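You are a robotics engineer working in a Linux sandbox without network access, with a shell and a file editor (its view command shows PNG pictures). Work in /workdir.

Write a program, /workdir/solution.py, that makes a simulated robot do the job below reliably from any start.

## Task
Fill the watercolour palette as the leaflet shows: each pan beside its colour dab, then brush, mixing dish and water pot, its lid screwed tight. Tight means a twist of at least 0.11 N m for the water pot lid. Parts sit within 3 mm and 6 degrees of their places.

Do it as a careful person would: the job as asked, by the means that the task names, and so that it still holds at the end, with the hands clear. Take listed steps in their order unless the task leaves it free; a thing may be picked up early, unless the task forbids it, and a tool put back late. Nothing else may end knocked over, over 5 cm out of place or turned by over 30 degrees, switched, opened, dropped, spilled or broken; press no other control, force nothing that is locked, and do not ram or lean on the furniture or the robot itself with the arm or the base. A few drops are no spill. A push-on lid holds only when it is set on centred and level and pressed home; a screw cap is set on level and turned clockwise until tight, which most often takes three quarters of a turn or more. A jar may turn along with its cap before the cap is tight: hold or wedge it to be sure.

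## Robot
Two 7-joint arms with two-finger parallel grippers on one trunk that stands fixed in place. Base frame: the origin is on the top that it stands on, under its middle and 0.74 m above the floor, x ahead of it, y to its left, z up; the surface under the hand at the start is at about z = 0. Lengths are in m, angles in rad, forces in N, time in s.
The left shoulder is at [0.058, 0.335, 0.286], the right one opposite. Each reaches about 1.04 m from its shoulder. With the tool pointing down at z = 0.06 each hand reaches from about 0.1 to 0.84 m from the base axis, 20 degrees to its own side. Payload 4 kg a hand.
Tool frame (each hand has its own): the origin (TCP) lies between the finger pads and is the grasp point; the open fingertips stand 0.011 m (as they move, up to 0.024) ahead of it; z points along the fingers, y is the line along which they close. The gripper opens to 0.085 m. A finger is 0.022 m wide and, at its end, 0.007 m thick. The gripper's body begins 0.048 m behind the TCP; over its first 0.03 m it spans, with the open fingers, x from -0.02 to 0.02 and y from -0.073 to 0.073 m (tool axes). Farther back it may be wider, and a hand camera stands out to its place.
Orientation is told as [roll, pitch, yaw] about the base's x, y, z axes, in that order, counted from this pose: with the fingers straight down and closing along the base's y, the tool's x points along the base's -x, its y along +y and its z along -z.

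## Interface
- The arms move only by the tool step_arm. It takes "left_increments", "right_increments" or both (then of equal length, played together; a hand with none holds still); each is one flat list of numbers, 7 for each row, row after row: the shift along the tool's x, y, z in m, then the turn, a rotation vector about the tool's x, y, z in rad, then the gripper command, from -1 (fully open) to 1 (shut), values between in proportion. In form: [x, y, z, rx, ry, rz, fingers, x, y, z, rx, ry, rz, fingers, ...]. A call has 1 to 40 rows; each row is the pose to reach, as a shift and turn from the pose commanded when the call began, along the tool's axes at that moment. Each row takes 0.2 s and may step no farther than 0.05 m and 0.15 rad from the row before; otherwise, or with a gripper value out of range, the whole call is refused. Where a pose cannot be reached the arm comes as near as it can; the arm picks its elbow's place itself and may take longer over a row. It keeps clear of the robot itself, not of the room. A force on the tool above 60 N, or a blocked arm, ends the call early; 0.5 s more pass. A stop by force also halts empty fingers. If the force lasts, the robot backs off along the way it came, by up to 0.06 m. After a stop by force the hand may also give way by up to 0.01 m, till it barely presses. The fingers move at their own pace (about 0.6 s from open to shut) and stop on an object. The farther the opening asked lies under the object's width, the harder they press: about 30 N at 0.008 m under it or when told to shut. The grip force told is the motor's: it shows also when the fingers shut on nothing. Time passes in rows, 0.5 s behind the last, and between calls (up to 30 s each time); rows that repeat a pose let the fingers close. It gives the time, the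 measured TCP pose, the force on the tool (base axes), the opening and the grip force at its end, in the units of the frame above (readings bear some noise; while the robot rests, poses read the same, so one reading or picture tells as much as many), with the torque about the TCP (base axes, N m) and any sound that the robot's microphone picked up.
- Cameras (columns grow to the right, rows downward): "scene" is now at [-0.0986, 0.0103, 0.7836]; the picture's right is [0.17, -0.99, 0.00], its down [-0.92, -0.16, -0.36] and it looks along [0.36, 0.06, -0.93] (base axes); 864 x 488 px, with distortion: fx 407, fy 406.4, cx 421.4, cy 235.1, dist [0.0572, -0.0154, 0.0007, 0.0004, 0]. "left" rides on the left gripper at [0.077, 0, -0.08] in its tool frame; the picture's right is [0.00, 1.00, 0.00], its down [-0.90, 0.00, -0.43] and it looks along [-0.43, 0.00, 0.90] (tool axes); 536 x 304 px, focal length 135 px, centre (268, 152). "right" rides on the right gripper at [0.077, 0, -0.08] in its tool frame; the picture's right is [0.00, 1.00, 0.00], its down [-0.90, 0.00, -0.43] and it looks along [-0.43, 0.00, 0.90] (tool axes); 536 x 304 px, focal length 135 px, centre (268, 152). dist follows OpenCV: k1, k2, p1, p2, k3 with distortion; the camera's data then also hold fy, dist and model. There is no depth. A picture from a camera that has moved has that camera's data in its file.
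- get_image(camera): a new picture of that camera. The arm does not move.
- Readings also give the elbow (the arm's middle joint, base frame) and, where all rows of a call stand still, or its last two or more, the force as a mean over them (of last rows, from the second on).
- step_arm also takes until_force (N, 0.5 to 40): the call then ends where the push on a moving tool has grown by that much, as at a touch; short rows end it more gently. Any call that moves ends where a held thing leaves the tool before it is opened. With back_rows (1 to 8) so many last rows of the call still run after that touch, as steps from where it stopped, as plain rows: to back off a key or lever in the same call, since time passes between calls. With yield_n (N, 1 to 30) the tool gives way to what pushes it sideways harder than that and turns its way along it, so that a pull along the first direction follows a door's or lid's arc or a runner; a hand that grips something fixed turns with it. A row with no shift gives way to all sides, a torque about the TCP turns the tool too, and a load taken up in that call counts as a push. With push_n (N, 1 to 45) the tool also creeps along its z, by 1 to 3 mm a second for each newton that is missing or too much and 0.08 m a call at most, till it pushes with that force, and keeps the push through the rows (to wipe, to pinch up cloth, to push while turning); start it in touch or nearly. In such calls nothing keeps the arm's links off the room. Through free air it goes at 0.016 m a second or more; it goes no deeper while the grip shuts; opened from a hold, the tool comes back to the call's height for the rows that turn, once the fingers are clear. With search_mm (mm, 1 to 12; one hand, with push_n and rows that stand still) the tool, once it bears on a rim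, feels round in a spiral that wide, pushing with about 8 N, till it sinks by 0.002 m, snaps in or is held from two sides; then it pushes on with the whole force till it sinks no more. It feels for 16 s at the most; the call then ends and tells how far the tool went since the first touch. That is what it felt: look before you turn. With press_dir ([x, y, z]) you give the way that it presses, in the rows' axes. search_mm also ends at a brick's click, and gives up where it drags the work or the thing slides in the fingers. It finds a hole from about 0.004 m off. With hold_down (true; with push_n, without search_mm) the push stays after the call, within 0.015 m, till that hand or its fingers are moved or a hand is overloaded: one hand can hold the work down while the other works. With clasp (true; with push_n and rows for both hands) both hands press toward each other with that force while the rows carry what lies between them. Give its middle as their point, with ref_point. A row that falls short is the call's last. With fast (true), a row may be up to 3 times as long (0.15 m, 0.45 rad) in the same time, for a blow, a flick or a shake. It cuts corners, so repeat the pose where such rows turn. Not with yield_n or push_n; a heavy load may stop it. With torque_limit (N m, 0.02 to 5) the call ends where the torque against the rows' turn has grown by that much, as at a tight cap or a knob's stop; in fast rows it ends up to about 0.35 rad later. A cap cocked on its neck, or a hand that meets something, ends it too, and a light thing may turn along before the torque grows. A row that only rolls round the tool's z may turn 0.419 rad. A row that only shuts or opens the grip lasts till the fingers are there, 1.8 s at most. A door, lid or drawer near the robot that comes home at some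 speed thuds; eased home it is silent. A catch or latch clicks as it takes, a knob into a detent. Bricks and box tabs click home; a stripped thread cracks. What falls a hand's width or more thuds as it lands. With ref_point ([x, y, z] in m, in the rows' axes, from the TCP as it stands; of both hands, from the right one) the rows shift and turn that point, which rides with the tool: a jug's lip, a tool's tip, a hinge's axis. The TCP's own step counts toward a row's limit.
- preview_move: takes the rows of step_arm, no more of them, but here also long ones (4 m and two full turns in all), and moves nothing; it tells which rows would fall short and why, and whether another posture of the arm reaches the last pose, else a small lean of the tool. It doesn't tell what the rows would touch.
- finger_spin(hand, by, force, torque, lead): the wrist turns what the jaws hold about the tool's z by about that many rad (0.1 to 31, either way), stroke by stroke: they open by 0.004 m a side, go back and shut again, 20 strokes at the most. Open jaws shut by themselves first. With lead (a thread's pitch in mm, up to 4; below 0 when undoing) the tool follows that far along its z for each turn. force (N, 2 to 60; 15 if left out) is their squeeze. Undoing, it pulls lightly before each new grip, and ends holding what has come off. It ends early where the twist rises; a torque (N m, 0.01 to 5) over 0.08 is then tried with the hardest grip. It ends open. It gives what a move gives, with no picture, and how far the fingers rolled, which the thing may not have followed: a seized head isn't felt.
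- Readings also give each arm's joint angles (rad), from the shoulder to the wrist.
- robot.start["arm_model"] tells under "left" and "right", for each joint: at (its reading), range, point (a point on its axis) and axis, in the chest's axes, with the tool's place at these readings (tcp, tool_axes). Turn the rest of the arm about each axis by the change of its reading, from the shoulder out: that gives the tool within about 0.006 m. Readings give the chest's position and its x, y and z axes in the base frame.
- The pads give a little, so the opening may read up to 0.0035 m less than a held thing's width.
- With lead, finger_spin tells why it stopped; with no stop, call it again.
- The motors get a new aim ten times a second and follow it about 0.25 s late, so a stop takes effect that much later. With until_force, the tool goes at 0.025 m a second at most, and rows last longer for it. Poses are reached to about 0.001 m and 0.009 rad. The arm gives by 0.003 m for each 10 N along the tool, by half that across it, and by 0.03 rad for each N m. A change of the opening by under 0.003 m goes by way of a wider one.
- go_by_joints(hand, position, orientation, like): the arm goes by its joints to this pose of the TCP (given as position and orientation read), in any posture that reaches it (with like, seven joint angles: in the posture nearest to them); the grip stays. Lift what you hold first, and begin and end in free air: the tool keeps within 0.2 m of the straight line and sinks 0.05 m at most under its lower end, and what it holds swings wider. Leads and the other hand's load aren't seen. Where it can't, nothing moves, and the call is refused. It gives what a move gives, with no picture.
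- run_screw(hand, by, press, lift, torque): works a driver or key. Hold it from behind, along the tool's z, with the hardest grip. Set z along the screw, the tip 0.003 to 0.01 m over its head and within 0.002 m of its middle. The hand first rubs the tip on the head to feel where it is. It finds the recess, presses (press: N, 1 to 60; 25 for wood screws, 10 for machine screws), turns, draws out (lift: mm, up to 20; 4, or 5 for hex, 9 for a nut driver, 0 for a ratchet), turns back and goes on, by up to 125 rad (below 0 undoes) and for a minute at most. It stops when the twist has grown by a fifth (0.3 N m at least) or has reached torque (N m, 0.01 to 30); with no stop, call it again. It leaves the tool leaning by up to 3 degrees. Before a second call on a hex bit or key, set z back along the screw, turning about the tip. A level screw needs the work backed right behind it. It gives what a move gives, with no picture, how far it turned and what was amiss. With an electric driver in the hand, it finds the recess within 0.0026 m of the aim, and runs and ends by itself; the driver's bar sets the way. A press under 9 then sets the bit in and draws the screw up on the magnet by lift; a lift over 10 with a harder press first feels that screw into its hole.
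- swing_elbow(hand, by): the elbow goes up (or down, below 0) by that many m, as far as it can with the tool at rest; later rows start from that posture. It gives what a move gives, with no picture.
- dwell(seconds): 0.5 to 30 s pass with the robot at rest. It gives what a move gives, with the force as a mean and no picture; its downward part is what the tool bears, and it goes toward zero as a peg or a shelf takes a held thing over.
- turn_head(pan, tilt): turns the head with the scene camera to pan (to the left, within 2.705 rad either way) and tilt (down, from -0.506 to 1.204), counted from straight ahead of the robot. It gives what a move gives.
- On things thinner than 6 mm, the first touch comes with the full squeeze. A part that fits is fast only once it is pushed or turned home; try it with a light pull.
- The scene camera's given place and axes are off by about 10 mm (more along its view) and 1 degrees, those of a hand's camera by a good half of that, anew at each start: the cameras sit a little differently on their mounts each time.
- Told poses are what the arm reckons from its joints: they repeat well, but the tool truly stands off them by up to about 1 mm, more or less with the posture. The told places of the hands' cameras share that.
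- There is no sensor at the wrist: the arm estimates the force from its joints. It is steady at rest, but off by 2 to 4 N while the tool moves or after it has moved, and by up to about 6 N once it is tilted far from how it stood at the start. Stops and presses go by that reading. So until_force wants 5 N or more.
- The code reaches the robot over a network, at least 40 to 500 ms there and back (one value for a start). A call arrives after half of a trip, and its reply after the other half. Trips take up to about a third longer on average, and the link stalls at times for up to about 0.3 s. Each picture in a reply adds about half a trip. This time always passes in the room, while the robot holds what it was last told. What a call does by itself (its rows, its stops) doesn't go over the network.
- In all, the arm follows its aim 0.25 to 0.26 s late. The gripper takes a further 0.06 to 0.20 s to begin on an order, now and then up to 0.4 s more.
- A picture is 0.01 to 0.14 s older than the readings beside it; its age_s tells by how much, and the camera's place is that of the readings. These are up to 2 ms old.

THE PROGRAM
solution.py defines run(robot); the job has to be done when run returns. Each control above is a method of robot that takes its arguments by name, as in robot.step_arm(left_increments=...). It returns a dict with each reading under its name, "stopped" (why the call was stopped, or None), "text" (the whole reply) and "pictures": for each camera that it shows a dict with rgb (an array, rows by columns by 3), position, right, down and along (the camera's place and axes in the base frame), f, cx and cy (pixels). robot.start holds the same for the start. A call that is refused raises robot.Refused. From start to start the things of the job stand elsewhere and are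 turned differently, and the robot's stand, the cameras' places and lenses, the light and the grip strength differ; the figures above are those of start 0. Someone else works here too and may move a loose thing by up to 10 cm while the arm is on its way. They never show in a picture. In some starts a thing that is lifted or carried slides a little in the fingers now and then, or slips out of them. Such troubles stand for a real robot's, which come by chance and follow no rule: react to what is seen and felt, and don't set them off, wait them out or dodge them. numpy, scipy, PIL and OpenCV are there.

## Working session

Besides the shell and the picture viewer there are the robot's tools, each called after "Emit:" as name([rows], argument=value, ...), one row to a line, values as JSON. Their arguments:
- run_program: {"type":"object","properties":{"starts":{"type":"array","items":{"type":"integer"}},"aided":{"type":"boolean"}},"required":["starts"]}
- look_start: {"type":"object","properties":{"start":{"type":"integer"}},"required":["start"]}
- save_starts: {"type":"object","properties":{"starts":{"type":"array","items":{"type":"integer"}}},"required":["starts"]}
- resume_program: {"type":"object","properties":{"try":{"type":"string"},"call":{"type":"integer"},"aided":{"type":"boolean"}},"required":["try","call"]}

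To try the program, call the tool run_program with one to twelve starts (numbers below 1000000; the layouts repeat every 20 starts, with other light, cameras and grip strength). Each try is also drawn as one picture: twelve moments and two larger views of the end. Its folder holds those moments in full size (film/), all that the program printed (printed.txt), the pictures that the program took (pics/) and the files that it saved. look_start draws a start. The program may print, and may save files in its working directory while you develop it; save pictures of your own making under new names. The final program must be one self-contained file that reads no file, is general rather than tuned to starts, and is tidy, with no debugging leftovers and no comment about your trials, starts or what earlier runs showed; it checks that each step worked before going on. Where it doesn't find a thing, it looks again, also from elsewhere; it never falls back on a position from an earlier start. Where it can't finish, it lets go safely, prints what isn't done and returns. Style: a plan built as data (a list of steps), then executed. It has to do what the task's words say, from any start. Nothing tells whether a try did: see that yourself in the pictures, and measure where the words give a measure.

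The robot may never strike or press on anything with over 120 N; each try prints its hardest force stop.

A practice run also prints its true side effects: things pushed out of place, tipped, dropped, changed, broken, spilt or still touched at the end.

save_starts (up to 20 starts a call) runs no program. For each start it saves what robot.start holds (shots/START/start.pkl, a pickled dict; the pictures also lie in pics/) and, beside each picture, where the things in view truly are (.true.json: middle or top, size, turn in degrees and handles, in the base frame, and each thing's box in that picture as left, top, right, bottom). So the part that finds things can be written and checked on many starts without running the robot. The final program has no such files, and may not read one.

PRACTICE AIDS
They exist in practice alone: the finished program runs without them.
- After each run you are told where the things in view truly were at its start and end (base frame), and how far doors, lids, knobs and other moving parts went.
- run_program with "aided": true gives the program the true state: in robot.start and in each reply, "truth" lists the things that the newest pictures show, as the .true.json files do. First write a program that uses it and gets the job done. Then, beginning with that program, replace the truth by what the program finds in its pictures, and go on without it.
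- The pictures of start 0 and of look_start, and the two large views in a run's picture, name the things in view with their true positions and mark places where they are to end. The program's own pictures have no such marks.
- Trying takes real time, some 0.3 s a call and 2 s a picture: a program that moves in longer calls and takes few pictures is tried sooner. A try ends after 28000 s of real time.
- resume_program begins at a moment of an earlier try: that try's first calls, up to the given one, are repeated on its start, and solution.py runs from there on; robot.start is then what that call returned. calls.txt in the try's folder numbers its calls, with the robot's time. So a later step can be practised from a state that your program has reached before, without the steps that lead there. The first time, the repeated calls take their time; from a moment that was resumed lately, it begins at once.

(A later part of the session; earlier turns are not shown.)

```bash
cd /workdir && cat dev/p8*.py; cat dev/dbg.py
```

```text
# ---------------------------------------------------------------- keeping track of things

POST = [Solid(frame(), (0.064, 0.064, 0.03), True, 0.02),
        Solid(frame((0.005, 0, 0)), (0.07, 0.03, 0.1), berth=0.02),
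        rod(np.zeros(3), np.array([-0.09, 0, 0.5]), 0.035)]
TABLE = Solid(frame((0, 0, -0.5)), (2, 2, 0.501))
LIKELY = 5.5
LOOKOUTS = np.r_[lattice([0.08], [0.47, 0.2, -0.2, -0.47], [0]), lattice([0.27, 0.5], [0.4, -0.2, -0.5], [0]),
                 lattice([0.2, 0.42], [0.1], [0])]


class Bench:
    """What is known about the things on the table, and the ways to find out more."""

    def __init__(self, robot):
        self.robot = robot
        self.arms = [Arm(robot, "left", 1), Arm(robot, "right", -1)]
        self.head = Camera()
        self.palette = None
        self.boards, self.fixtures = [], []
        self.loose, self.placed = {}, set()
        self.refuted = []
        self.tight = False

    def place_of(self, name):
        return self.palette @ PLACES[name]

    def poses(self):
        return {**{name: guess.pose for name, guess in self.loose.items()},
                **{name: self.place_of(name) for name in self.placed}}

    def ground(self, point):
        """The height of the palette, board or table under a point."""
        for pose, corners in [(self.palette, TRAY), *((board, BOARD) for board in self.boards)]:
            local = (point[:2] - pose[:2, 3]) @ pose[:2, :2]
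            if min(*(corners[0, :2] - local), *(local - corners[2, :2])) > 0.004:
                return corners[0, 2]
        return 0.0

    def sits(self, found):
        """Whether a measured part is in its place."""
        kind = KINDS[found.name]
        off = inverse(self.place_of(found.name)) @ found.pose
        turn = 0 if kind.round else abs(wrap(yaw_of(off) * kind.symmetry)) / kind.symmetry
        proud = apply(off, kind.corners * (1, 1, 0))[:, 2].max()
        return (np.hypot(*off[:2, 3]) < 0.0024 and proud < 0.0025 and turn < 0.1 and tilt_of(off) < 0.2
                and (kind is not LID or self.tight))

    def room(self, arm=None, without=None, boards=True):
        """Everything that an arm has to keep clear of."""
        solids = [TABLE, *POST, *self.fixtures]
        solids += [] if self.palette is None else palette_solids(self.palette)
        solids += [s for board in self.boards if boards for s in board_solids(board)]
        solids += [s for other in self.arms for s in other.solids(other is not arm)]
        solids += [s for name, pose in self.poses().items() if name != without for s in part_solids(name, pose)]
        return Room(solids)

    def park(self, *arms):
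        for arm in arms:
            if steps_between(arm.aim, arm.home, 0.02) > 1:
                arm.travel(arm.home, self.room(arm), LOOK_OPENING)

    def use(self, arm):
        self.park(*(other for other in self.arms if other is not arm))
        self.arm = arm

    def nearest_arm(self, point):
        def cost(arm):
            distance = np.linalg.norm(point[:2] - arm.shoulder[:2])
            return max(0, 0.3 - distance, 3 * (distance - 0.52)) + 0.1 * (arm is not self.arm)

        return min(self.arms, key=cost)

    def look_from(self, tool, opening=LOOK_OPENING):
        self.arm.travel(tool, self.room(self.arm), opening)
        return self.arm.look()

    def look_at(self, point, offsets, wish=lambda tool, ray: 0):
        return self.look_from(vantage(self.arm, self.room(self.arm), point, offsets, wish))

    def overview(self, pan=0.0, tilt=1.15):
        self.park(*self.arms)
        self.robot.turn_head(pan=pan, tilt=tilt)
        return View(self.robot.get_image(camera="scene")["pictures"]["scene"], self.head)

    def survey(self):
        """Find the palette, calibrate all cameras on it and list what lies around it."""
        view = self.sight_palette()
        fit_camera(self.head, [(view, trace_dabs(view, self.palette))], self.palette, True)
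        self.note_fixtures(view)
        for arm in reversed(self.arms):
            self.calibrate(arm)
        view = self.overview()
        rough = spot_palette(view, self.palette[:2, 3], 0.03)
        if rough is not None and apart(rough, self.palette) < 0.025:
            fit_camera(self.head, [(view, trace_dabs(view, rough))], self.palette, True)
        self.head.colours = self.arm.camera.colours
        self.note_fixtures(view)
        self.take_stock(view, LIKELY)

    def sight_palette(self):
        for pan in (0.0, 0.5, -0.5):
            view = self.overview(pan)
            palette = spot_palette(view)
            if palette is not None and len(trace_dabs(view, palette)) >= 3:
                self.palette = palette
                return view
        raise Setback("the palette is not to be seen")

    def note_fixtures(self, view):
        leaflet = find_leaflet(view, self.palette)
        self.boards = find_boards(view)
        self.fixtures = [Solid(frame(point), (0.016, 0.016, 0.05), True, 0.015) for point in find_clutter(view)]
        self.fixtures += [] if leaflet is None else leaflet_solids(leaflet)

    def calibrate(self, arm):
        """Learn a hand camera's mount from views of the dabs with the hand turned all ways."""
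        self.use(arm)
        sightings = []
        twists = arm.side * np.array([-2.0, -1.0, 0.0, 1.0, 2.0, 1.5, 0.5, -0.5, -1.5])
        for twist, spot in zip(twists, itertools.cycle((0, 2, 0, 3, 0))):
            view = self.look_at(apply(self.palette, UP * FLOOR), CLOSE[spot::len(IN_SIGHT)][1:],
                                lambda tool, ray: 3 * abs(arm.twist(tool) - twist))
            rough = spot_palette(view, self.palette[:2, 3], 0.12)
            dabs = {} if rough is None else trace_dabs(view, rough)
            if len(dabs) < 3:
                continue
            if fit_mount(sightings + [(view, dabs)], rough)[2] > 0.6:
                sightings = []
            sightings.append((view, dabs))
            arm.camera.mount, self.palette, _ = fit_mount(sightings, rough)
            sightings = [(view, trace_dabs(view, self.palette) or dabs) for view, dabs in sightings]
            if len(sightings) == 5:
                self.palette = fit_camera(arm.camera, sightings, self.palette)
                return
        raise Setback(f"the {arm.name} camera's views of the palette do not agree")

    def track_palette(self, view):
        """Update the palette's pose from a view; tells whether it was seen."""
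        palette = fit_palette(view, self.palette)
        if palette is None:
            rough = spot_palette(view, self.palette[:2, 3], 0.13)
            palette = None if rough is None else fit_palette(view, rough)
        if palette is not None:
            self.palette = palette
        return palette is not None

    def credible(self, view, room, guess):
        point = guess.pose[:3, 3] + UP * 0.005
        return not (room.hides(view.pose[:3, 3], point, 0.03)
                    or any(name == guess.name and apart(pose, guess.pose) < 0.015 for name, pose in self.refuted))

    def take_stock(self, view, limit):
        """Note the likely places of the parts that are unaccounted for."""
        room, guesses = self.room(None if view.camera is self.head else self.arm), []
        for name in [name for name in KINDS if name not in self.poses()]:
            some = [g for g in guess_poses(view, name, self.ground) if g.cost < limit and self.credible(view, room, g)]
            for guess in some[:4]:
                pose, matched = fit_part([view], name, guess.pose, spread(0.003, 0.001, 0.03, 0.2), 2)
                white = bool(KINDS[name].face(pose).colour)
                like_a_cell = (white or name == "grey") and self.ground(pose[:3, 3]) == FLOOR
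                guesses.append(Guess(name, pose, guess.cost + 5 * (1 - matched) + 1.2 * white + 3 * like_a_cell))
        for guess in sorted(guesses, key=lambda g: g.cost):
            taken = any(apart(guess.pose, pose) < 0.017 for pose in self.poses().values())
            if guess.name not in self.loose and guess.cost + 4 * taken < limit:
                self.loose[guess.name] = guess

    def search(self, name):
        """Look for a part, with the head and then with the hands."""
        def views():
            yield self.overview()
            for point in LOOKOUTS:
                self.use(self.nearest_arm(point))
                with contextlib.suppress(Setback):
                    yield self.look_at(point, FAR)

        seen = []
        for view in views():
            seen.append(view)
            self.take_stock(view, LIKELY)
            if name in self.loose:
                return
        for limit, view in itertools.product((7, 8.5, 11), seen):
            self.take_stock(view, limit)
            if name in self.loose:
                return
        self.refuted.clear()
        raise Setback("it is not to be seen")

    def measure(self, name, stance=None, first=False):
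        """Measure a loose part in two close views, the first or the last from a given stance."""
        known, arm = self.loose[name], self.arm
        point, axis = known.pose[:3, 3], known.pose[:3, 2]
        on_edge = abs(axis[2]) < 0.7
        axis = axis * np.sign(axis @ (eye_of(arm.aim) - point if on_edge else UP))

        def from_front(tool, ray):
            return 10 * max(0, (0.45 if on_edge else 0.7) - axis @ ray)

        def from_aside(tool, ray):
            alike = ray @ unit(eye_of(stance.tool) - point)
            return from_front(tool, -ray if on_edge else ray) + arm.effort(tool, stance.tool) + 30 * max(0, alike - 0.85)

        stance = stance or Stance(vantage(arm, self.room(arm), point, CLOSE, from_front), LOOK_OPENING, 0)
        looks = [lambda: self.look_at(point, CLOSE, from_aside), lambda: self.look_from(stance.tool, stance.opening)]
        views = [look() for look in (looks[::-1] if first else looks)]
        if apart(known.pose, self.palette) < 0.16:
            self.track_palette(max(views, key=lambda view: len(trace_dabs(view, self.palette))))
        self.revise(views, known)
        self.note_neighbours(views, name, point)
        if name not in self.poses():
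            self.refuted.append((name, known.pose))
            for view in views:
                self.take_stock(view, LIKELY)
            raise Setback("it is not where it was thought to be")

    def revise(self, views, known):
        """Put what close views show in the place of a guess."""
        found = measure_part(views, known, self.ground)
        if self.loose.get(known.name) is known:
            del self.loose[known.name]
        if found and found.name in PAINTS:
            if PAN.face(found.pose).colour:
                found.pose = paint_side(views, found.pose)
            else:
                found.name = paint_in(views, found.pose)
        if found is None or found.name in self.placed:
            return
        if self.sits(found):
            self.loose.pop(found.name, None)
            self.placed.add(found.name)
        else:
            self.loose[found.name] = settle(views, found, self.ground)

    def note_neighbours(self, views, name, point):
        for other in [other for other in KINDS if other not in self.placed | {name}]:
            known = self.loose.get(other)
            if known and np.linalg.norm(known.pose[:3, 3] - point) < 0.07:
                if all(in_sight(view, other, known.pose) for view in views):
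                    self.revise(views, known)
                if any(g.cost < 4 for view in views for g in guess_poses(view, other, self.ground, point, 0.08)):
                    self.loose.setdefault(other, known)
            else:
                for guess in guess_poses(views[-1], other, self.ground, point, 0.07)[:1]:
                    if guess.cost < 2.5 and not KINDS[other].face(guess.pose).colour:
                        self.revise(views, guess)

    def free_spots(self, name, near, arm):
        """Level, free spots for a part, those near a point and handy for an arm first."""
        radius = np.hypot(*KINDS[name].half[:2]) + 0.01
        spots = lattice(np.arange(0.14, 0.46, 0.015), np.arange(-0.36, 0.36, 0.015), [0])
        space = self.room(self.arm, name, boards=False).distances(spots + UP * 0.01)[1:].min(0)
        for board in self.boards:
            beyond = (abs(apply(inverse(board), spots)) - BOARD[0])[:, :2].max(1)
            spots[beyond < 0, 2] = BOARD_TOP
            space = np.minimum(space, abs(beyond))
        reach = np.linalg.norm(spots[:, :2] - arm.shoulder[:2], axis=1)
        costs = (np.linalg.norm(spots - near, axis=1) - 8 * np.minimum(space, radius + 0.025)
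                 + 5 * np.maximum(abs(reach - 0.43) - 0.13, 0) + 5 * np.maximum(0.19 - np.hypot(*spots.T[:2]), 0))
        chosen = []
        for index in np.argsort(costs):
            if space[index] > min(radius, 0.04) and all(np.linalg.norm(spots[index] - c) > 0.08 for c in chosen):
                chosen.append(spots[index])
        return chosen




# ---- debugging recorder
import pickle as _pk, time as _tm, traceback as _tb
np.set_printoptions(precision=1, suppress=True, linewidth=200)
class _Rec:
    def __init__(s, r):
        s.r = r; s.start = r.start; s.Refused = r.Refused; s.n = 0; s.t = 0; s.truth = []; s.live = not getattr(r, 'fake', 0)
        if s.live: s.f = open('shots.pkl', 'wb'); s.dump('start', {}, r.start)
    def dump(s, n, k, o):
        if not s.live: return
        if isinstance(o, dict):
            o = dict(o); o['pictures'] = {c: {**p, 'rgb': int(np.asarray(p['rgb']).astype(np.int64).sum())} for c, p in (o.get('pictures') or {}).items()}
        _pk.dump((n, k, o), s.f); s.f.flush()
    def __getattr__(s, n):
        def call(**k):
            if s.t > 1700: raise RuntimeError('too long')
            try: o = getattr(s.r, n)(**k)
            except s.Refused as e: s.dump(n, k, str(e)); print('   REFUSED', n, e); raise
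            s.n += 1; s.dump(n, k, o); s.t = o.get('t', s.t)
            if n == 'get_image' and o.get('truth'): s.truth = o['truth']['things'] if isinstance(o['truth'], dict) else o['truth']
            snd = [l for l in o['text'].split('\n') if 'sound' in l or 'heard' in l]
            if (o.get('stopped') and 'as was asked' not in o['stopped']) or snd: _p('STOP', o.get('stopped'), snd)
            if n == 'finger_spin': _p('spin', o['fingers rolled'], o[k['hand'] + '_position'])
            for h in ('left', 'right'):
                if h + '_increments' in k and abs(o[h + '_joint angles'][2]) > 1.7: _p('POSTURE', h, o[h + '_joint angles'])
            return o
        return call
def _p(*a): print('  [%d %.0fs]' % (_R.n, _R.t), *a)
def _fmt(p): return '%s y%.0f t%.1f' % (p[:3, 3] * 1000, np.degrees(yaw_of(p)), np.degrees(tilt_of(p)))
def _vs(name, p):
    key = {'brush': 'pocket brush', 'pot': 'square water pot', 'dish': 'mixing dish', 'lid': 'water pot lid'}.get(name, 'paint pan')
    c = [t for t in _R.truth if t['name'] == key]
    if not c: return ''
    t = min(c, key=lambda t: np.linalg.norm(t['centre'] - p[:3, 3]))
    return '| err %s y%.0f true t%s' % ((p[:3, 3] - t['centre']) * 1000, (np.degrees(yaw_of(p)) - t['yaw'] + 45) % 90 - 45, t['tilt'])
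def _after(owner, fn, hook):
    f = owner[fn] if isinstance(owner, dict) else getattr(owner, fn)
    def g(*a, **k):
        t = _tm.process_time(); r = f(*a, **k); hook(r, _tm.process_time() - t, *a); return r
    owner.__setitem__(fn, g) if isinstance(owner, dict) else setattr(owner, fn, g)
_KEEP = []
_after(globals(), 'measure_part', lambda r, t, v, k, g: (_KEEP.append((_R.n, v, k, r)), _p('measure', k.name, ('%s c%.2f %s %s' % (_fmt(r.pose), r.cost, KINDS[k.name].face(r.pose).colour or '', _vs(k.name, r.pose))) if r else 'NONE at ' + _fmt(k.pose) + _vs(k.name, k.pose))))
_after(globals(), 'measure_load', lambda r, t, v, l: (_KEEP.append((_R.n, [v], Guess(l.name, v.tool @ l.pose, 0), None if r is None else Guess(l.name, v.tool @ r, 0))), _p('load', l.name, 'NONE' if r is None else _vs(l.name, v.tool @ r))))
_after(globals(), 'fit_camera', lambda r, t, c, *a: _p('camera', c.mount[:3, 3] * 1000, turn_of(c.mount) * 1000, c.white, 'palette', _fmt(r), [len(d) for _, d in a[0]], 'misfit %.2f' % max(np.median(abs(dab_errors(v, d, r))) for v, d in a[0])))
_after(Job, 'plan', lambda r, t, j, n: _p('plan %s %s w%.0f lean%.0f/%.0f play%.0f c%.1f/%.1f %s %.1fs' % (n, r.arm.name, r.grip.width * 1000, np.degrees(tilt_of(r.pick.tool @ DOWN)), np.degrees(tilt_of(r.place.tool @ DOWN)), (r.pick.opening - r.grip.width) * 1000, r.grip.cost, r.cost, '' if r.final else 'STAGE', t)))
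_after(Job, 'take_stock', lambda r, t, j, *a: _p('stock', a[1], ' '.join('%s(%.0f,%.0f)%.1f' % (n, *g.pose[:2, 3] * 1000, g.cost) for n, g in j.loose.items() if g.cost > 1), 'MISSING', [n for n in KINDS if n not in j.poses()]))
_after(Job, 'lower', lambda r, t, j, tool, *a: _p('lower', r, (j.arm.pose - tool)[:3, 3] * 1000, 'palette', _fmt(j.palette)))
_after(Job, '__init__', lambda r, t, j, *a: globals().__setitem__('_J', j))
ATTEMPTS = 6
_after(globals(), 'fit_part', lambda r, t, v, n, p, s, *a: s[1] == 0.0004 and _p('held', n, (inverse(v[0].tool) @ (r[0] - p))[:3, 3] * 1000, np.degrees(turn_of(inverse(v[0].tool) @ r[0] @ inverse(p) @ v[0].tool)), 'm%.2f' % r[1], 'prior', _vs(n, p)))
_run = run
def run(robot):
    global _R
    _R = _Rec(robot); t = _tm.time(); c = _tm.process_time()
    try: _run(_R)
    except Exception:
        if not _R.live: raise
        print(_tb.format_exc())
    if _R.live: _R.f.close()
    print('calls', _R.n, 'sim', _R.t, 'real %.0f cpu %.0f' % (_tm.time() - t, _tm.process_time() - c))
```

```bash
cd /workdir && cat dev/p9*.py; cat dev/lg.py dev/pc.py dev/ed.py dev/mont.py dev/viz.py; ls runs; ls runs/009_start11 runs/004*
```

```text
# ---------------------------------------------------------------- the job

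HOVER = 0.045
SQUEEZE = 0.007
DRAWN_IN = 0.0008
TIPPED = 0.55
VAGUE = 20
LID_PITCH = 0.0022
LID_TRAVEL = 0.0033
LID_TORQUE = 0.25
ATTEMPTS = 12

# The middle pan of each three goes in first: the brush's cradles leave room to grip it only by its sides.
PLAN = [
    ("survey",),
    *(("put", name) for name in ("orange", "yellow", "red", "purple", "pink", "blue",
                                 "green", "teal", "ochre", "grey", "brown", "black")),
    ("inspect", *PAINTS),
    ("put", "brush"),
    ("put", "dish"),
    ("put", "pot"),
    ("put", "lid"),
    ("inspect", *KINDS),
    ("withdraw",),
]


@dataclass(eq=False)
class Load:
    """A part in the fingers, with its pose in the tool's frame."""
    name: str
    pose: np.ndarray
    width: float


class Job(Bench):
    """The steps of the plan."""

    def __init__(self, robot):
        super().__init__(robot)
        self.load = None
        self.staged = set()

    def put(self, name):
        """Bring a part to its place, by way of a free spot where no single grip will do."""
        for _ in range(4):
            if name not in self.placed:
                self.transfer(name)
        if name not in self.placed:
            raise Setback("it does not sit in its place")

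    def inspect(self, *names):
        """Look the parts over from two sides, and put back any that is out of its place."""
        self.use(self.nearest_arm(self.palette[:3, 3]))
        point = np.mean([self.place_of(name)[:3, 3] for name in names], 0)
        views = [self.look_at(point, CLOSE[len(IN_SIGHT):],
                              lambda tool, ray: 4 * np.linalg.norm(ray - (0, side, 0.92)) + 2 * tilt_of(tool @ DOWN))
                 for side in (0.4, -0.4)]
        if not self.track_palette(views[-1]):
            self.sight_palette()
            raise Setback("the palette has moved")
        for name in [name for name in names if name in self.placed]:
            self.placed.remove(name)
            expected = Guess(name, self.place_of(name), 0)
            self.revise(views, expected)
            if name not in self.poses():
                self.loose[name] = expected
        for name in names:
            self.put(name)

    def withdraw(self):
        self.park(*self.arms)

    def recover(self):
        """Get the hand free and empty after a setback."""
        arm = self.arm
        if arm.aim[2, 3] < TRAVEL_HEIGHT:
            arm.follow([drawn_back(arm.aim, 0.035)])
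        if self.load and self.holding():
            self.set_aside()
        elif self.load:
            name, point = self.load.name, (arm.aim @ self.load.pose)[:3, 3]
            self.loose[name] = Guess(name, flat(*point[:2], self.ground(point) + KINDS[name].half[2]), VAGUE)
            self.load = None

    def plan(self, name):
        """The best transfer of a loose part: to its place, or else to a free spot."""
        kind, pose = KINDS[name], self.loose[name].pose
        rooms = {arm: self.room(arm, name) for arm in self.arms}
        poses, places = kind.equals(pose), kind.equals(self.place_of(name))
        fitting = [grip for grip in grips_of(kind) if kind is not LID or np.allclose(grip.tool[:2, 2:], 0)]
        direct = plan_transfer(rooms, fitting, poses, places, True) if tilt_of(pose) < TIPPED else None
        if direct and direct.grip.cost < 1.7 and direct.cost < 3:
            return direct
        ideal = plan_transfer(rooms, fitting, [raised(place, 0.04) for place in places], places, True)
        if direct and (name in self.staged or ideal is None):
            return direct
        if ideal is None:
            raise Setback("there is no room for the fingers at its place")
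        rest = frame(turn=ON_SIDE if tilt_of(pose) > 2.2 else UPRIGHT)
        for spot in self.free_spots(name, pose[:3, 3], ideal.arm)[:5]:
            transfer = plan_transfer(rooms, grips_of(kind), poses, resting(kind, spot, rest), False)
            if transfer:
                return transfer
        if direct is None:
            raise Setback("there is no room to grip it")
        return direct

    def transfer(self, name):
        if name not in self.loose:
            self.search(name)
        transfer = self.approach(name)
        if transfer is None:
            return
        self.grasp(name, transfer)
        if not transfer.final:
            self.set_down(transfer.place)
        elif self.insert(transfer.place):
            self.measure(name, Stance(self.arm.aim, LOOK_OPENING, 0), first=True)
        else:
            self.set_aside()

    def approach(self, name):
        """Measure a part and stand over it; gives the transfer to make, or None if it is in place."""
        for _ in range(3):
            known, transfer = self.loose[name], None
            tipped = tilt_of(known.pose) > TIPPED
            if not tipped and known.cost < VAGUE and apart(known.pose, self.place_of(name)) > 0.002:
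                with contextlib.suppress(Setback):
                    transfer = self.plan(name)
            self.use(transfer.arm if transfer else self.nearest_arm(known.pose[:3, 3]))
            hover = transfer and Stance(drawn_back(transfer.pick.tool, HOVER), transfer.pick.opening + 0.008, 0)
            self.measure(name, hover, first=not hover)
            if name in self.placed:
                return None
            if tilt_of(self.loose[name].pose) > TIPPED:
                if tipped:
                    break
            else:
                transfer = self.plan(name)
                if transfer.arm is self.arm and self.arm.effort(self.arm.aim, transfer.pick.tool) < 0.2:
                    return transfer
        return self.plan(name)

    def holding(self):
        return -0.004 < self.arm.gap - self.load.width < 0.003

    def grasp(self, name, transfer):
        arm, pick = transfer.arm, transfer.pick
        self.use(arm)
        arm.travel(drawn_back(pick.tool, 0.025), self.room(arm, name), pick.opening)
        if arm.feel(pick.tool) and steps_between(arm.pose, pick.tool, 0.002) > 1:
            arm.spoilt.append(pick.tool)
            raise Setback("the fingers met something on the way down")
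        arm.set_opening(transfer.grip.width - SQUEEZE)
        x, _, z = (inverse(arm.pose) @ pick.tool @ inverse(transfer.grip.tool))[:3, 3]
        pose = inverse(transfer.grip.tool)
        self.load = Load(name, frame((x, pose[1, 3], z - DRAWN_IN), pose[:3, :3]), transfer.grip.width)
        if not self.holding():
            self.load = None
            arm.spoilt.append(pick.tool)
            arm.set_opening(pick.opening)
            raise Setback("the fingers did not close on it")
        del self.loose[name]
        self.refuted.clear()
        arm.move(drawn_back(arm.aim, 0.025), stride=0.02)

    def carry(self, tool):
        corners = apply(self.load.pose, KINDS[self.load.name].corners)
        self.arm.travel(tool, self.room(self.arm), load=np.r_[corners, along_sides(corners, 3)])
        if not self.holding():
            raise Setback("it slipped out of the fingers")

    def release(self, opening, pose):
        """Let go of the load, which is then taken to lie at the given pose."""
        self.arm.set_opening(opening)
        self.loose[self.load.name] = Guess(self.load.name, pose, 0)
        self.load = None
        self.arm.move(drawn_back(self.arm.aim, HOVER), stride=0.02)

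    def set_down(self, place):
        arm, load = self.arm, self.load
        self.carry(raised(place.tool, 0.02))
        self.staged.add(load.name)
        arm.feel(raised(place.tool, -0.009))
        self.release(place.opening + 0.004, arm.pose @ load.pose)

    def set_aside(self):
        """Put the load on the handiest free spot, to be gripped anew."""
        arm, load = self.arm, self.load
        rests = [frame(), frame(turn=levelled(arm.aim @ load.pose)[:3, :3])]
        for rest, spot in itertools.product(rests, self.free_spots(load.name, arm.aim[:3, 3], arm)):
            tools = [goal @ inverse(load.pose) for goal in resting(KINDS[load.name], spot, rest)]
            place = best_stance(arm, self.room(arm), [raised(tool, 0.003) for tool in tools],
                                load.width, RELEASE_PLAYS, arm.aim)
            if place:
                return self.set_down(place)
        return self.set_down(Stance(raised(arm.aim, 0.03 - arm.aim[2, 3]), load.width + RELEASE_PLAYS[0], 0))

    def insert(self, place):
        """Set the load in its place; gives False, still holding it, if it needs a new grip."""
        arm, load = self.arm, self.load
        seat = inverse(self.palette) @ place.tool @ load.pose
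        seat = min(KINDS[load.name].equals(PLACES[load.name]), key=lambda pose: steps_between(pose, seat, 1))
        for _ in range(3):
            self.carry(raised(self.palette @ seat @ inverse(load.pose), 0.025))
            view = arm.look()
            pose = measure_load(view, load)
            if pose is None:
                return False
            if not self.track_palette(view):
                self.carry(vantage(arm, self.room(arm), self.palette[:3, 3], FAR, lambda tool, ray: 0))
                if not self.track_palette(arm.look()):
                    raise Setback("the palette is not to be seen")
                continue
            tool = self.palette @ seat @ inverse(pose)
            if apart(tool, arm.pose) < 0.006:
                break
        else:
            tool = self.palette @ seat @ inverse(pose)
            self.carry(raised(tool, 0.025))
        if load.name == "lid":
            tool = raised(tool, LID_TRAVEL)
        if not self.lower(tool):
            return False
        if load.name == "lid":
            self.screw()
        self.release(max(place.opening, arm.opening), self.palette @ seat)
        return True

    def lower(self, tool):
        """Lower the load by touch, feeling to the sides if it rests on a rim; tells whether it got down."""
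        arm = self.arm
        for shift in ((0, 0), (0.0015, 0), (-0.0015, 0), (0, 0.0015), (0, -0.0015), (0.003, 0), (-0.003, 0)):
            aim = frame(apply(flat(0, 0, 0, yaw_of(tool @ DOWN)), (*shift, 0))) @ tool
            if arm.feel(raised(aim, 0.011)):
                break
            arm.feel(raised(aim, -0.002))
            if not self.holding():
                raise Setback("it slipped out of the fingers")
            if arm.pose[2, 3] - tool[2, 3] < 0.0017:
                return True
            arm.move(raised(arm.aim, 0.006))
        arm.move(raised(arm.aim, 0.02))
        return False

    def screw(self):
        """Turn the lid until it is tight, and have the fingers open."""
        arm, rolled = self.arm, 0
        for _ in range(3):
            turned, why = arm.spin(12, force=15, torque=LID_TORQUE, lead=1000 * LID_PITCH)
            rolled += turned
            if "torque asked" in why:
                return
        raise Setback("the lid does not come tight")


def resting(kind, spot, rest):
    """Poses of a part that lies on a spot, turned all ways."""
    return [flat(*spot, yaw) @ raised(rest, -kind.bottom(rest)) for yaw in np.radians(range(0, 360, 30))]


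def measure_load(view, load):
    """The pose of a held part in the tool's frame; None if it has slid in the fingers.

    One view cannot tell a shift along the tool's x from one along its z, so each gets half the blame.
    """
    pose, matched = fit_part([view], load.name, view.tool @ load.pose,
                             np.array([0.003, 0.0004, 0.0003, 0.02, 0.04, 0.02]), 4, held=True)
    shift = (inverse(view.tool) @ pose - load.pose)[0, 3]
    if matched < 0.35 or abs(shift) > 0.002:
        return None
    return frame((0.55 * shift, 0, 0.55 * shift)) @ load.pose


def run(robot):
    job = Job(robot)
    troubles = (Setback, robot.Refused)
    for index, (action, *things) in enumerate(PLAN):
        for _ in range(ATTEMPTS):
            try:
                getattr(job, action)(*things)
                break
            except troubles as trouble:
                print(f"{action} {' '.join(things)}: {trouble}")
                with contextlib.suppress(*troubles):
                    job.recover()
        else:
            with contextlib.suppress(*troubles):
                job.withdraw()
            print("Not done:", "; ".join(" ".join(step) for step in PLAN[index:]))
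            return
    print("The palette is filled and the lid is tight.")
import pickle,glob,cv2,numpy as np
def rundir(r): return glob.glob(f'/workdir/runs/{int(r):03d}_*')[0]
def load(r):
    f=open(rundir(r)+'/shots.pkl','rb'); L=[]
    files={c:sorted(glob.glob(rundir(r)+f'/pics/*_{c}.png'),key=lambda x:int(x.split('/')[-1].split('_')[0])) for c in ('left','right','scene')}
    while True:
        try: n,k,o=pickle.load(f)
        except EOFError: return L
        if isinstance(o,dict):
            for c,p in o['pictures'].items():
                while True:
                    p['file']=files[c].pop(0); im=cv2.imread(p['file'])[...,::-1].copy()
                    if int(im.astype(np.int64).sum())==p['rgb']: break
                p['rgb']=im
        L.append((n,k,o))
import json,glob
from sol import *; from mont import *
def pic(f):
    p=json.load(open(f[:-3]+'json')); p['rgb']=cv2.imread(f)[...,::-1].copy(); return p
def crop(v,pt,size=256,m=0.035):
    c=v.project(np.array(pt,float)); r=int(np.abs(v.project(pt+ring(m,0,8))-c).max())
    if not (5<c[0]<v.rgb.shape[1]-5 and 5<c[1]<v.rgb.shape[0]-5) or r>200: return None
    return cv2.resize(cv2.getRectSubPix(v.rgb.astype(np.uint8),(2*r+1,2*r+1),tuple(np.round(c))),(size,size),interpolation=cv2.INTER_CUBIC)
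class F:
    def __init__(s,f): s.f=f; s.s=open(f).read()
    def __enter__(s): return s
    def __exit__(s,t,*a):
        if t is None: open(s.f,'w').write(s.s)
    def r(s,a,b,n=1):
        assert s.s.count(a)>=1 and (n==0 or s.s.count(a)==n),(s.f,s.s.count(a),a); s.s=s.s.replace(a,b)
    def between(s,a,b,new):
        i=s.s.index(a); j=s.s.index(b,i) if b else len(s.s); s.s=s.s[:i]+new+s.s[j:]
import sys,cv2,numpy as np
def mont(ims,out,cols=2):
    h=max(i.shape[0] for i in ims); w=max(i.shape[1] for i in ims)
    rows=(len(ims)+cols-1)//cols
    W=np.zeros((rows*h,cols*w,3),np.uint8)
    for k,i in enumerate(ims):
        if i.ndim==2: i=np.dstack([i]*3)
        W[(k//cols)*h:(k//cols)*h+i.shape[0],(k%cols)*w:(k%cols)*w+i.shape[1]]=i
    cv2.imwrite(out,W[...,::-1])
def up(im,s): return cv2.resize(np.ascontiguousarray(im),None,fx=s,fy=s,interpolation=cv2.INTER_CUBIC)
from sol import *; from mont import *
def overlay(v,n,p,size=260):
    face=KINDS[n].face(p)
    c=v.project(apply(p,face.outlines[0])); m=np.round((c.max(0)+c.min(0))/2); r=int(np.ptp(c,axis=0).max()/2+8); sc=size/(2*r+1)
    im=cv2.resize(cv2.getRectSubPix(v.rgb.astype(np.uint8),(2*r+1,2*r+1),tuple(m)),(size,size),interpolation=cv2.INTER_CUBIC)
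    f=lambda x:np.round(((x-m+r+.5)*sc-.5)*16).astype(np.int32)
    pts,nr,found,w=find_edges(v,n,face,p,0,(1,))[:4]
    for a in v.project(apply(p,pts)): cv2.circle(im,tuple(map(int,f(a))),12,(0,255,255),-1,cv2.LINE_AA,4)
    for a,k in zip(found,w*v.shows(found)): cv2.circle(im,tuple(map(int,f(a))),20,(0,255,0) if k>.5 else (255,0,255),-1,cv2.LINE_AA,4)
    return im
002_start1
003_start0
004_start0
005_start0
006_start0
007_start0
008_start0
008_start1
009_start11
009_start14
009_start2
009_start3
009_start4
009_start5
runs/004_start0:
calls.txt
film
film.png
pics
printed.txt
shots.pkl
solution.py

runs/009_start11:
calls.txt
film
film.png
pics
printed.txt
solution.py
```

```bash
cd /workdir && ls -la runs/004* runs/005* runs/006* runs/007* | head -60; grep -n "pickle" runs/00[4567]*/solution.py | head; nproc; free -g; head -c 1500 runs/009_start11/calls.txt
```

```text
runs/004_start0:
total 16872
drwxr-xr-x  4 agent agent     4096 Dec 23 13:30 .
drwxr-xr-x 16 agent agent     4096 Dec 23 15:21 ..
-rw-r--r--  1 agent agent     1350 Jan  1  1970 calls.txt
drwxr-xr-x  2 agent agent     4096 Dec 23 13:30 film
-rw-r--r--  1 agent agent  1578728 Jan  1  1970 film.png
drwxr-xr-x  2 agent agent     4096 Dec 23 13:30 pics
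-rw-r--r--  1 agent agent     6638 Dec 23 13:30 printed.txt
-rw-r--r--  1 agent agent 15659859 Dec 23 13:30 shots.pkl
-rw-r--r--  1 agent agent     3290 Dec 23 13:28 solution.py

runs/005_start0:
total 18904
drwxr-xr-x  4 agent agent     4096 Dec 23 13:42 .
drwxr-xr-x 16 agent agent     4096 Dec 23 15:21 ..
-rw-r--r--  1 agent agent     2933 Jan  1  1970 calls.txt
drwxr-xr-x  2 agent agent     4096 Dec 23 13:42 film
-rw-r--r--  1 agent agent  1607466 Jan  1  1970 film.png
drwxr-xr-x  2 agent agent     4096 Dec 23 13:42 pics
-rw-r--r--  1 agent agent    14893 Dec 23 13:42 printed.txt
-rw-r--r--  1 agent agent 17699787 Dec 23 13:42 shots.pkl
-rw-r--r--  1 agent agent     4822 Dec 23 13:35 solution.py

runs/006_start0:
total 1536
drwxr-xr-x  4 agent agent    4096 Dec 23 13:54 .
drwxr-xr-x 16 agent agent    4096 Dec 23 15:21 ..
-rw-r--r--  1 agent agent    3066 Jan  1  1970 calls.txt
drwxr-xr-x  2 agent agent    4096 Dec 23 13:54 film
-rw-r--r--  1 agent agent 1540210 Jan  1  1970 film.png
drwxr-xr-x  2 agent agent    4096 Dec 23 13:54 pics
-rw-r--r--  1 agent agent    3475 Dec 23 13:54 printed.txt
-rw-r--r--  1 agent agent    2012 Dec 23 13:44 solution.py

runs/007_start0:
total 1576
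drwxr-xr-x  4 agent agent    4096 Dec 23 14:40 .
drwxr-xr-x 16 agent agent    4096 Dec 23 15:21 ..
-rw-r--r--  1 agent agent   10267 Jan  1  1970 calls.txt
drwxr-xr-x  2 agent agent    4096 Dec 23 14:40 film
-rw-r--r--  1 agent agent 1474962 Jan  1  1970 film.png
drwxr-xr-x  2 agent agent   20480 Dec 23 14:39 pics
-rw-r--r--  1 agent agent    4391 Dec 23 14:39 printed.txt
-rw-r--r--  1 agent agent   78528 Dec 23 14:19 solution.py
runs/004_start0/solution.py:1:import numpy as np, cv2, pickle, os, time
runs/004_start0/solution.py:56:    pickle.dump(shots,open('shots.pkl','wb'))
runs/005_start0/solution.py:1:import numpy as np, cv2, pickle, os, time
runs/005_start0/solution.py:34:        pickle.dump(shots,open('shots.pkl','wb'))
runs/006_start0/solution.py:1:import numpy as np, cv2, pickle, os, time
runs/007_start0/solution.py:1652:import pickle as _pk, time as _tm, traceback as _tb
2
               total        used        free      shared  buff/cache   available
Mem:               3           0           3           0           0           3
Swap:              0           0           0
1 4.4 s step_arm
2 8.6 s step_arm
3 13.2 s step_arm
4 15.6 s step_arm
5 16.8 s turn_head
6 16.9 s get_image
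7 24.8 s step_arm
8 28.0 s step_arm
9 28.1 s get_image
10 31.5 s step_arm
11 31.6 s get_image
12 35.1 s step_arm
13 35.2 s get_image
14 38.9 s step_arm
15 39.1 s get_image
16 42.7 s step_arm
17 42.7 s get_image
18 47.7 s step_arm
19 50.3 s step_arm
20 54.7 s step_arm
21 56.3 s step_arm
22 56.4 s get_image
23 59.9 s step_arm
24 59.9 s get_image
25 63.7 s step_arm
26 63.8 s get_image
27 66.7 s step_arm
28 66.7 s get_image
29 70.2 s step_arm
30 70.3 s get_image
31 74.8 s step_arm
32 76.8 s step_arm
33 77.9 s turn_head
34 78.0 s get_image
35 94.4 s step_arm
36 97.6 s step_arm
37 97.7 s get_image
38 101.9 s step_arm
39 105.1 s step_arm
40 105.2 s get_image
41 109.6 s step_arm
42 111.2 s step_arm
43 112.7 s step_arm
44 113.7 s step_arm
45 116.9 s step_arm
46 117.0 s get_image
47 118.2 s step_arm
48 119.5 s step_arm
49 121.1 s step_arm
50 122.2 s step_arm
51 124.2 s step_arm
52 124.3 s get_image
53 126.9 s step_arm
54 127.0 s get_image
55 133.8 s step_arm
56 136.5 s step_arm
57 140.1 s step_arm
58 140.3 s get_image
59 144.5 s step_arm
60 145.5 s step_arm
61 145.5 s get_image
62 149.0 s step_arm
63 150.6 s step_arm
64 152.7 s step_arm
65 153.6 s step_arm
66 157.8 s step_arm
67 159.8 s step_arm
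68 159.9 s get_image
69 161.3 s step_arm
70 162.7 s step_arm
71 164.3 s step_arm
72 165.5 s step_arm
73 167.3 s step_arm
74 167.3 s get_image
75 169.7 s step_arm
76 169.8 s get_image
77 1
```

```bash
cd /workdir && grep -n "pot\|lid\|spin" runs/009_start11/printed.txt | grep -v stock | cut -c1-220 | head -60
```

```text
132:  [358 632s] plan pot right w36 lean0/0 play14 c0.4/0.7  0.1s
133:  [362 638s] measure pot [278.3 -83.2  23.3] y138 t0.4 c0.18  | err [ 0.3  0.8 -0.7] y-0 true t0
134:  [362 638s] plan pot right w36 lean0/0 play14 c0.4/0.6  0.0s
135:  [368 648s] held pot [1.3 0.  0.5] [-0.8  0.4 -0.9] m0.64 prior | err [0.1 0.5 1.4] y0 true t0
136:  [368 648s] load pot | err [0.1 1.2 0.7] y0 true t0
138:  [376 658s] measure pot [291.7  22.9  35.4] y-91 t5.6 c0.11  | err [ 0.7  0.9 -0.6] y-1 true t0
139:  [376 658s] plan lid right w34 lean0/0 play14 c0.2/0.8  0.2s
140:  [380 663s] measure lid [ 291.1 -152.3   11.4] y-4 t2.4 c0.02  | err [ 0.1  0.7 -0.6] y20 true t0
141:  [380 663s] plan lid right w34 lean0/0 play14 c0.2/0.8  0.1s
142:  [386 672s] held lid [ 0.9 -0.2  0. ] [-0.1 -1.2 -0.1] m0.62 prior | err [-0.2  1.8  0.2] y6 true t1
143:  [386 672s] load lid | err [-0.2  2.3 -0.2] y6 true t1
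146:  [389 719s] spin 9.093 [0.292, 0.0229, 0.0738]
147:  [395 726s] measure lid [292.   23.5  51.9] y-95 t5.2 c0.18  | err [ 0.   0.5 -1.1] y0 true t0
148:  [399 731s] measure lid [292.1  23.4  51.9] y-97 t2.0 c0.24  | err [ 0.1  0.4 -1.1] y-2 true t0
149:  [399 731s] plan lid right w34 lean0/0 play14 c0.2/1.2  0.2s
150:  [405 740s] held lid [-0.1 -0.1  0.1] [-0.   1.8  0. ] m0.82 prior | err [0.1 0.2 0.5] y-4 true t0
151:  [405 740s] load lid | err [0.1 0.2 0.5] y-4 true t0
154:  [414 761s] spin 0.314 [0.2943, 0.0226, 0.076]
155:  [420 767s] measure lid [292.1  24.   51.7] y163 t3.3 c0.11  | err [ 0.1  1.  -1.3] y-11 true t0
156:  [424 772s] measure lid [292.   24.1  51.8] y158 t1.7 c0.13  | err [-0.   1.1 -1.2] y-16 true t0
157:  [424 772s] plan lid right w34 lean0/0 play14 c0.2/1.2  0.3s
158:  [430 780s] held lid [ 0.6 -0.2  0.1] [0.2 1.  0.1] m0.77 prior | err [ 0.1  0.3 -0.1] y-2 true t0
159:  [430 780s] load lid | err [ 0.4  0.2 -0.5] y-2 true t0
162:  [451 825s] spin 2.443 [0.2913, 0.0225, 0.079]
164:  [452 827s] spin 0.0 [0.2913, 0.0225, 0.079]
166:  [453 829s] spin 0.0 [0.2913, 0.0225, 0.079]
167:put lid: the lid does not come tight
168:  [458 836s] measure lid NONE at [291.   22.3  24.2] y0 t0.0| err [  4.    3.3 -31.8] y-35 true t30
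171:put lid: it is not where it was thought to be
179:  [483 898s] plan lid left w34 lean33/15 play14 c1.1/2.4 STAGE 9.8s
180:  [487 916s] measure lid NONE at [290.6  48.2  30.4] y-27 t19.6| err [  3.6  29.2 -25.6] y28 true t30
183:put lid: it is not where it was thought to be
198:  [536 1064s] measure lid [455.1 206.9  22.4] y-79 t84.5 c0.43  | err [168.1 187.9 -33.6] y-24 true t30
199:  [542 1073s] measure lid NONE at [455.2 206.8  24.2] y-80 t90.0| err [168.2 187.8 -31.8] y-25 true t30
202:put lid: it is not where it was thought to be
217:  [590 1212s] measure lid [455.  204.5  22.7] y96 t94.2 c0.42  | err [168.  185.5 -33.3] y-29 true t30
218:  [595 1219s] measure lid NONE at [455.  204.5  22.7] y96 t94.2| err [168.  185.5 -33.3] y-29 true t30
221:put lid: it is not where it was thought to be
222:  [595 1219s] plan lid left w34 lean22/0 play14 c0.0/1.1  0.1s
223:  [599 1226s] measure lid NONE at [ 191.7 -109.9   18.3] y-56 t21.6| err [ -95.3 -128.9  -37.7] y-1 true t30
226:put lid: it is not where it was thought to be
227:Not done: put lid; inspect yellow orange red pink purple blue teal green ochre brown grey black brush dish pot lid; withdraw
```

```bash
cd /workdir && cut -c1-210 runs/009_start5/printed.txt | head -60
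```

```text
  [6 17s] camera [-2.9  0.6  3.5] [0.4 1.6 5.8] [203.1 206.  209. ] palette [312. 180.   0.] y-2 t0.0 [12] misfit 0.04
  [17 44s] camera [ 1.6 -1.5  3.6] [0.2 0.1 3.6] [168.4 170.2 169.2] palette [309.1 185.4   0. ] y0 t0.0 [7, 9, 9, 8, 6] misfit 0.20
  [30 73s] camera [ 4.  -3.9 -6.4] [  6.9   0.1 -11.7] [161.1 160.5 158.4] palette [310.  186.8   0. ] y-0 t0.0 [10, 12, 11, 8, 9] misfit 0.16
  [34 81s] camera [-0.7 -1.   4.9] [  3.   -7.  -25.1] [202.5 206.2 209.9] palette [310.  186.8   0. ] y-0 t0.0 [12] misfit 0.04
  [34 81s] stock 5.5 green(445,361)1.4 dish(290,-292)1.5 pink(304,398)1.5 grey(322,516)1.6 teal(274,324)1.8 lid(300,-146)2.0 ochre(254,376)2.3 brown(192,-123)2.5 yellow(388,432)2.7 pot(282,-58)2.8 black(434,476
  [34 81s] plan orange right w19 lean0/0 play14 c0.6/1.4  0.4s
  [39 106s] measure orange [210.4 249.6   5.2] y-78 t23.1 c0.34  | err [ 0.4 -0.4 -0.8] y0 true t0
  [39 106s] plan orange right w30 lean23/0 play14 c1.4/3.0  0.7s
  [39 106s] plan orange right w30 lean23/0 play14 c1.4/3.0  0.9s
  [44 117s] measure orange NONE at [210.4 249.6   5.2] y-78 t23.1| err [ 0.4 -0.4 -0.8] y0 true t0
  [44 117s] stock 5.5 green(445,361)1.4 dish(290,-292)1.5 pink(304,398)1.5 grey(322,516)1.6 teal(274,324)1.8 lid(300,-146)2.0 ochre(254,376)2.3 brown(192,-123)2.5 yellow(388,432)2.7 pot(282,-58)2.8 black(434,47
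  [44 117s] stock 5.5 green(445,361)1.4 dish(290,-292)1.5 pink(304,398)1.5 grey(322,516)1.6 teal(274,324)1.8 lid(300,-146)2.0 ochre(254,376)2.3 brown(192,-123)2.5 yellow(388,432)2.7 pot(282,-58)2.8 black(434,47
put orange: it is not where it was thought to be
  [49 130s] stock 5.5 green(445,361)1.4 dish(290,-292)1.5 pink(304,398)1.5 grey(322,516)1.6 teal(274,324)1.8 lid(300,-146)2.0 ochre(254,376)2.3 brown(192,-123)2.5 yellow(388,432)2.7 pot(282,-58)2.8 black(434,47
  [51 136s] stock 5.5 green(445,361)1.4 dish(290,-292)1.5 pink(304,398)1.5 grey(322,516)1.6 teal(274,324)1.8 lid(300,-146)2.0 ochre(254,376)2.3 brown(192,-123)2.5 yellow(388,432)2.7 pot(282,-58)2.8 black(434,47
  [55 146s] stock 5.5 green(445,361)1.4 dish(290,-292)1.5 pink(304,398)1.5 grey(322,516)1.6 teal(274,324)1.8 lid(300,-146)2.0 ochre(254,376)2.3 brown(192,-123)2.5 yellow(388,432)2.7 pot(282,-58)2.8 black(434,47
  [60 162s] stock 5.5 green(445,361)1.4 dish(290,-292)1.5 pink(304,398)1.5 grey(322,516)1.6 teal(274,324)1.8 lid(300,-146)2.0 ochre(254,376)2.3 brown(192,-123)2.5 yellow(388,432)2.7 pot(282,-58)2.8 black(434,47
  [64 172s] stock 5.5 green(445,361)1.4 dish(290,-292)1.5 pink(304,398)1.5 grey(322,516)1.6 teal(274,324)1.8 lid(300,-146)2.0 ochre(254,376)2.3 brown(192,-123)2.5 yellow(388,432)2.7 pot(282,-58)2.8 black(434,47
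  [64 172s] plan orange right w19 lean0/0 play14 c0.6/1.4  0.1s
  [69 183s] measure orange [210.6 249.6   5.6] y-78 t22.8 c0.36  | err [ 0.6 -0.4 -0.4] y-0 true t0
  [69 183s] plan orange right w30 lean23/0 play14 c1.4/2.8  0.7s
  [69 183s] plan orange right w30 lean23/0 play14 c1.4/2.8  0.7s
  [75 197s] measure orange [209.9 249.3   4. ] y-79 t17.0 c0.40  | err [-0.1 -0.7 -2. ] y-1 true t0
  [75 197s] plan orange right w30 lean5/15 play14 c1.0/1.2 STAGE 1.0s
  [84 214s] plan orange right w19 lean0/0 play14 c0.6/1.1  0.1s
  [88 220s] measure orange [181.8 209.1   5.1] y-86 t13.6 c0.37  | err [-0.2 -1.9 -0.9] y-1 true t0
  [88 220s] plan orange right w19 lean14/0 play14 c1.6/2.0  0.4s
  [94 233s] STOP stopped in row 7 (right hand): the held thing left the tool; the commanded pose is now the measured one ['heard: thud']
put orange: stopped in row 7 (right hand): the held thing left the tool; the commanded pose is now the measured one
  [98 238s] measure orange NONE at [202.9 211.5   6. ] y0 t0.0| err [ -71.1 -112.5   -6. ] y12 true t0
  [98 238s] stock 5.5 green(445,361)1.4 dish(290,-292)1.5 pink(304,398)1.5 grey(322,516)1.6 teal(274,324)1.8 lid(300,-146)2.0 ochre(254,376)2.3 brown(192,-123)2.5 yellow(388,432)2.7 pot(282,-58)2.8 black(434,47
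  [98 238s] stock 5.5 green(445,361)1.4 dish(290,-292)1.5 pink(304,398)1.5 grey(322,516)1.6 teal(274,324)1.8 lid(300,-146)2.0 ochre(254,376)2.3 brown(192,-123)2.5 yellow(388,432)2.7 pot(282,-58)2.8 black(434,47
put orange: it is not where it was thought to be
  [103 249s] stock 5.5 green(445,361)1.4 dish(290,-292)1.5 pink(304,398)1.5 grey(322,516)1.6 teal(274,324)1.8 lid(300,-146)2.0 ochre(254,376)2.3 brown(192,-123)2.5 yellow(388,432)2.7 pot(282,-58)2.8 black(434,4
  [105 253s] stock 5.5 green(445,361)1.4 dish(290,-292)1.5 pink(304,398)1.5 grey(322,516)1.6 teal(274,324)1.8 lid(300,-146)2.0 ochre(254,376)2.3 brown(192,-123)2.5 yellow(388,432)2.7 pot(282,-58)2.8 black(434,4
  [110 259s] measure orange [134.6 347.9   6.5] y-15 t177.5 c0.24 white | err [-0.4 -0.1  0.5] y6 true t180
put orange: there is no room to grip it
  [116 268s] measure orange [134.8 347.9   6.6] y16 t177.3 c0.19 white | err [-0.2 -0.1  0.6] y37 true t180
  [116 268s] plan orange right w30 lean30/60 play14 c4.7/7.3 STAGE 0.4s
  [135 315s] measure orange [365.8 345.5  15.1] y119 t86.7 c0.19 white | err [-0.2  0.5 -0.9] y8 true t90
  [135 315s] plan orange left w30 lean30/60 play14 c2.6/4.5 STAGE 0.5s
  [145 337s] plan orange left w19 lean0/0 play14 c0.6/1.2  0.1s
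  [149 345s] measure orange [365.4 344.1  11.3] y150 t3.7 c0.14  | err [-0.6  0.1 -0.7] y-0 true t0
  [149 345s] plan orange left w19 lean0/0 play14 c0.6/0.8  0.0s
  [155 354s] held orange [ 0.1 -0.1  0. ] [-0.2 -0.3  0.2] m0.87 prior | err [0.5 0.2 0.2] y0 true t0
  [155 354s] load orange | err [0.5 0.2 0.1] y0 true t0
  [157 357s] lower True [-0.2  0.2  0.5] palette [310.2 186.6   0. ] y0 t0.0
  [163 364s] measure orange [340.9 221.4  23.6] y-180 t5.9 c0.13  | err [-0.1 -0.6 -0.4] y0 true t0
  [163 364s] plan yellow left w30 lean0/0 play14 c0.8/1.3  0.1s
  [167 371s] measure yellow [388.1 432.9  11.6] y-44 t4.5 c0.07  | err [ 0.1 -0.1 -0.4] y-0 true t0
  [167 371s] plan yellow left w30 lean0/0 play14 c0.8/1.1  0.1s
  [174 385s] held yellow [ 0.3 -0.1  0. ] [-0.4 -0.4  0.7] m0.79 prior | err [ 0.1 -0.2  0.1] y-1 true t0
  [174 385s] load yellow | err [ 0.1 -0.3 -0. ] y-1 true t0
  [176 387s] lower True [-0.3  0.1  0.5] palette [310.1 186.8   0. ] y0 t0.0
  [182 395s] measure yellow [341.3 245.   22.8] y1 t2.8 c0.34  | err [ 0.3  0.  -1.2] y1 true t0
  [182 395s] plan red left w30 lean2/0 play14 c0.8/1.8  0.3s
  [186 404s] measure red [141.9 -81.2   5.5] y-136 t7.5 c0.48  | err [ 0.9 -0.2 -0.5] y-0 true t0
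  [186 404s] measure brown [ 193.2 -122.8    7.8] y50 t8.4 c0.09  | err [ 0.2  0.2 -1.2] y1 true t9
  [186 404s] plan red left w30 lean0/0 play14 c0.8/1.5  0.3s
  [192 416s] held red [ 0.9 -0.1  0.1] [-0.1  1.9 -0.1] m0.67 prior | err [-0.2  0.3 -0.3] y-0 true t0
```

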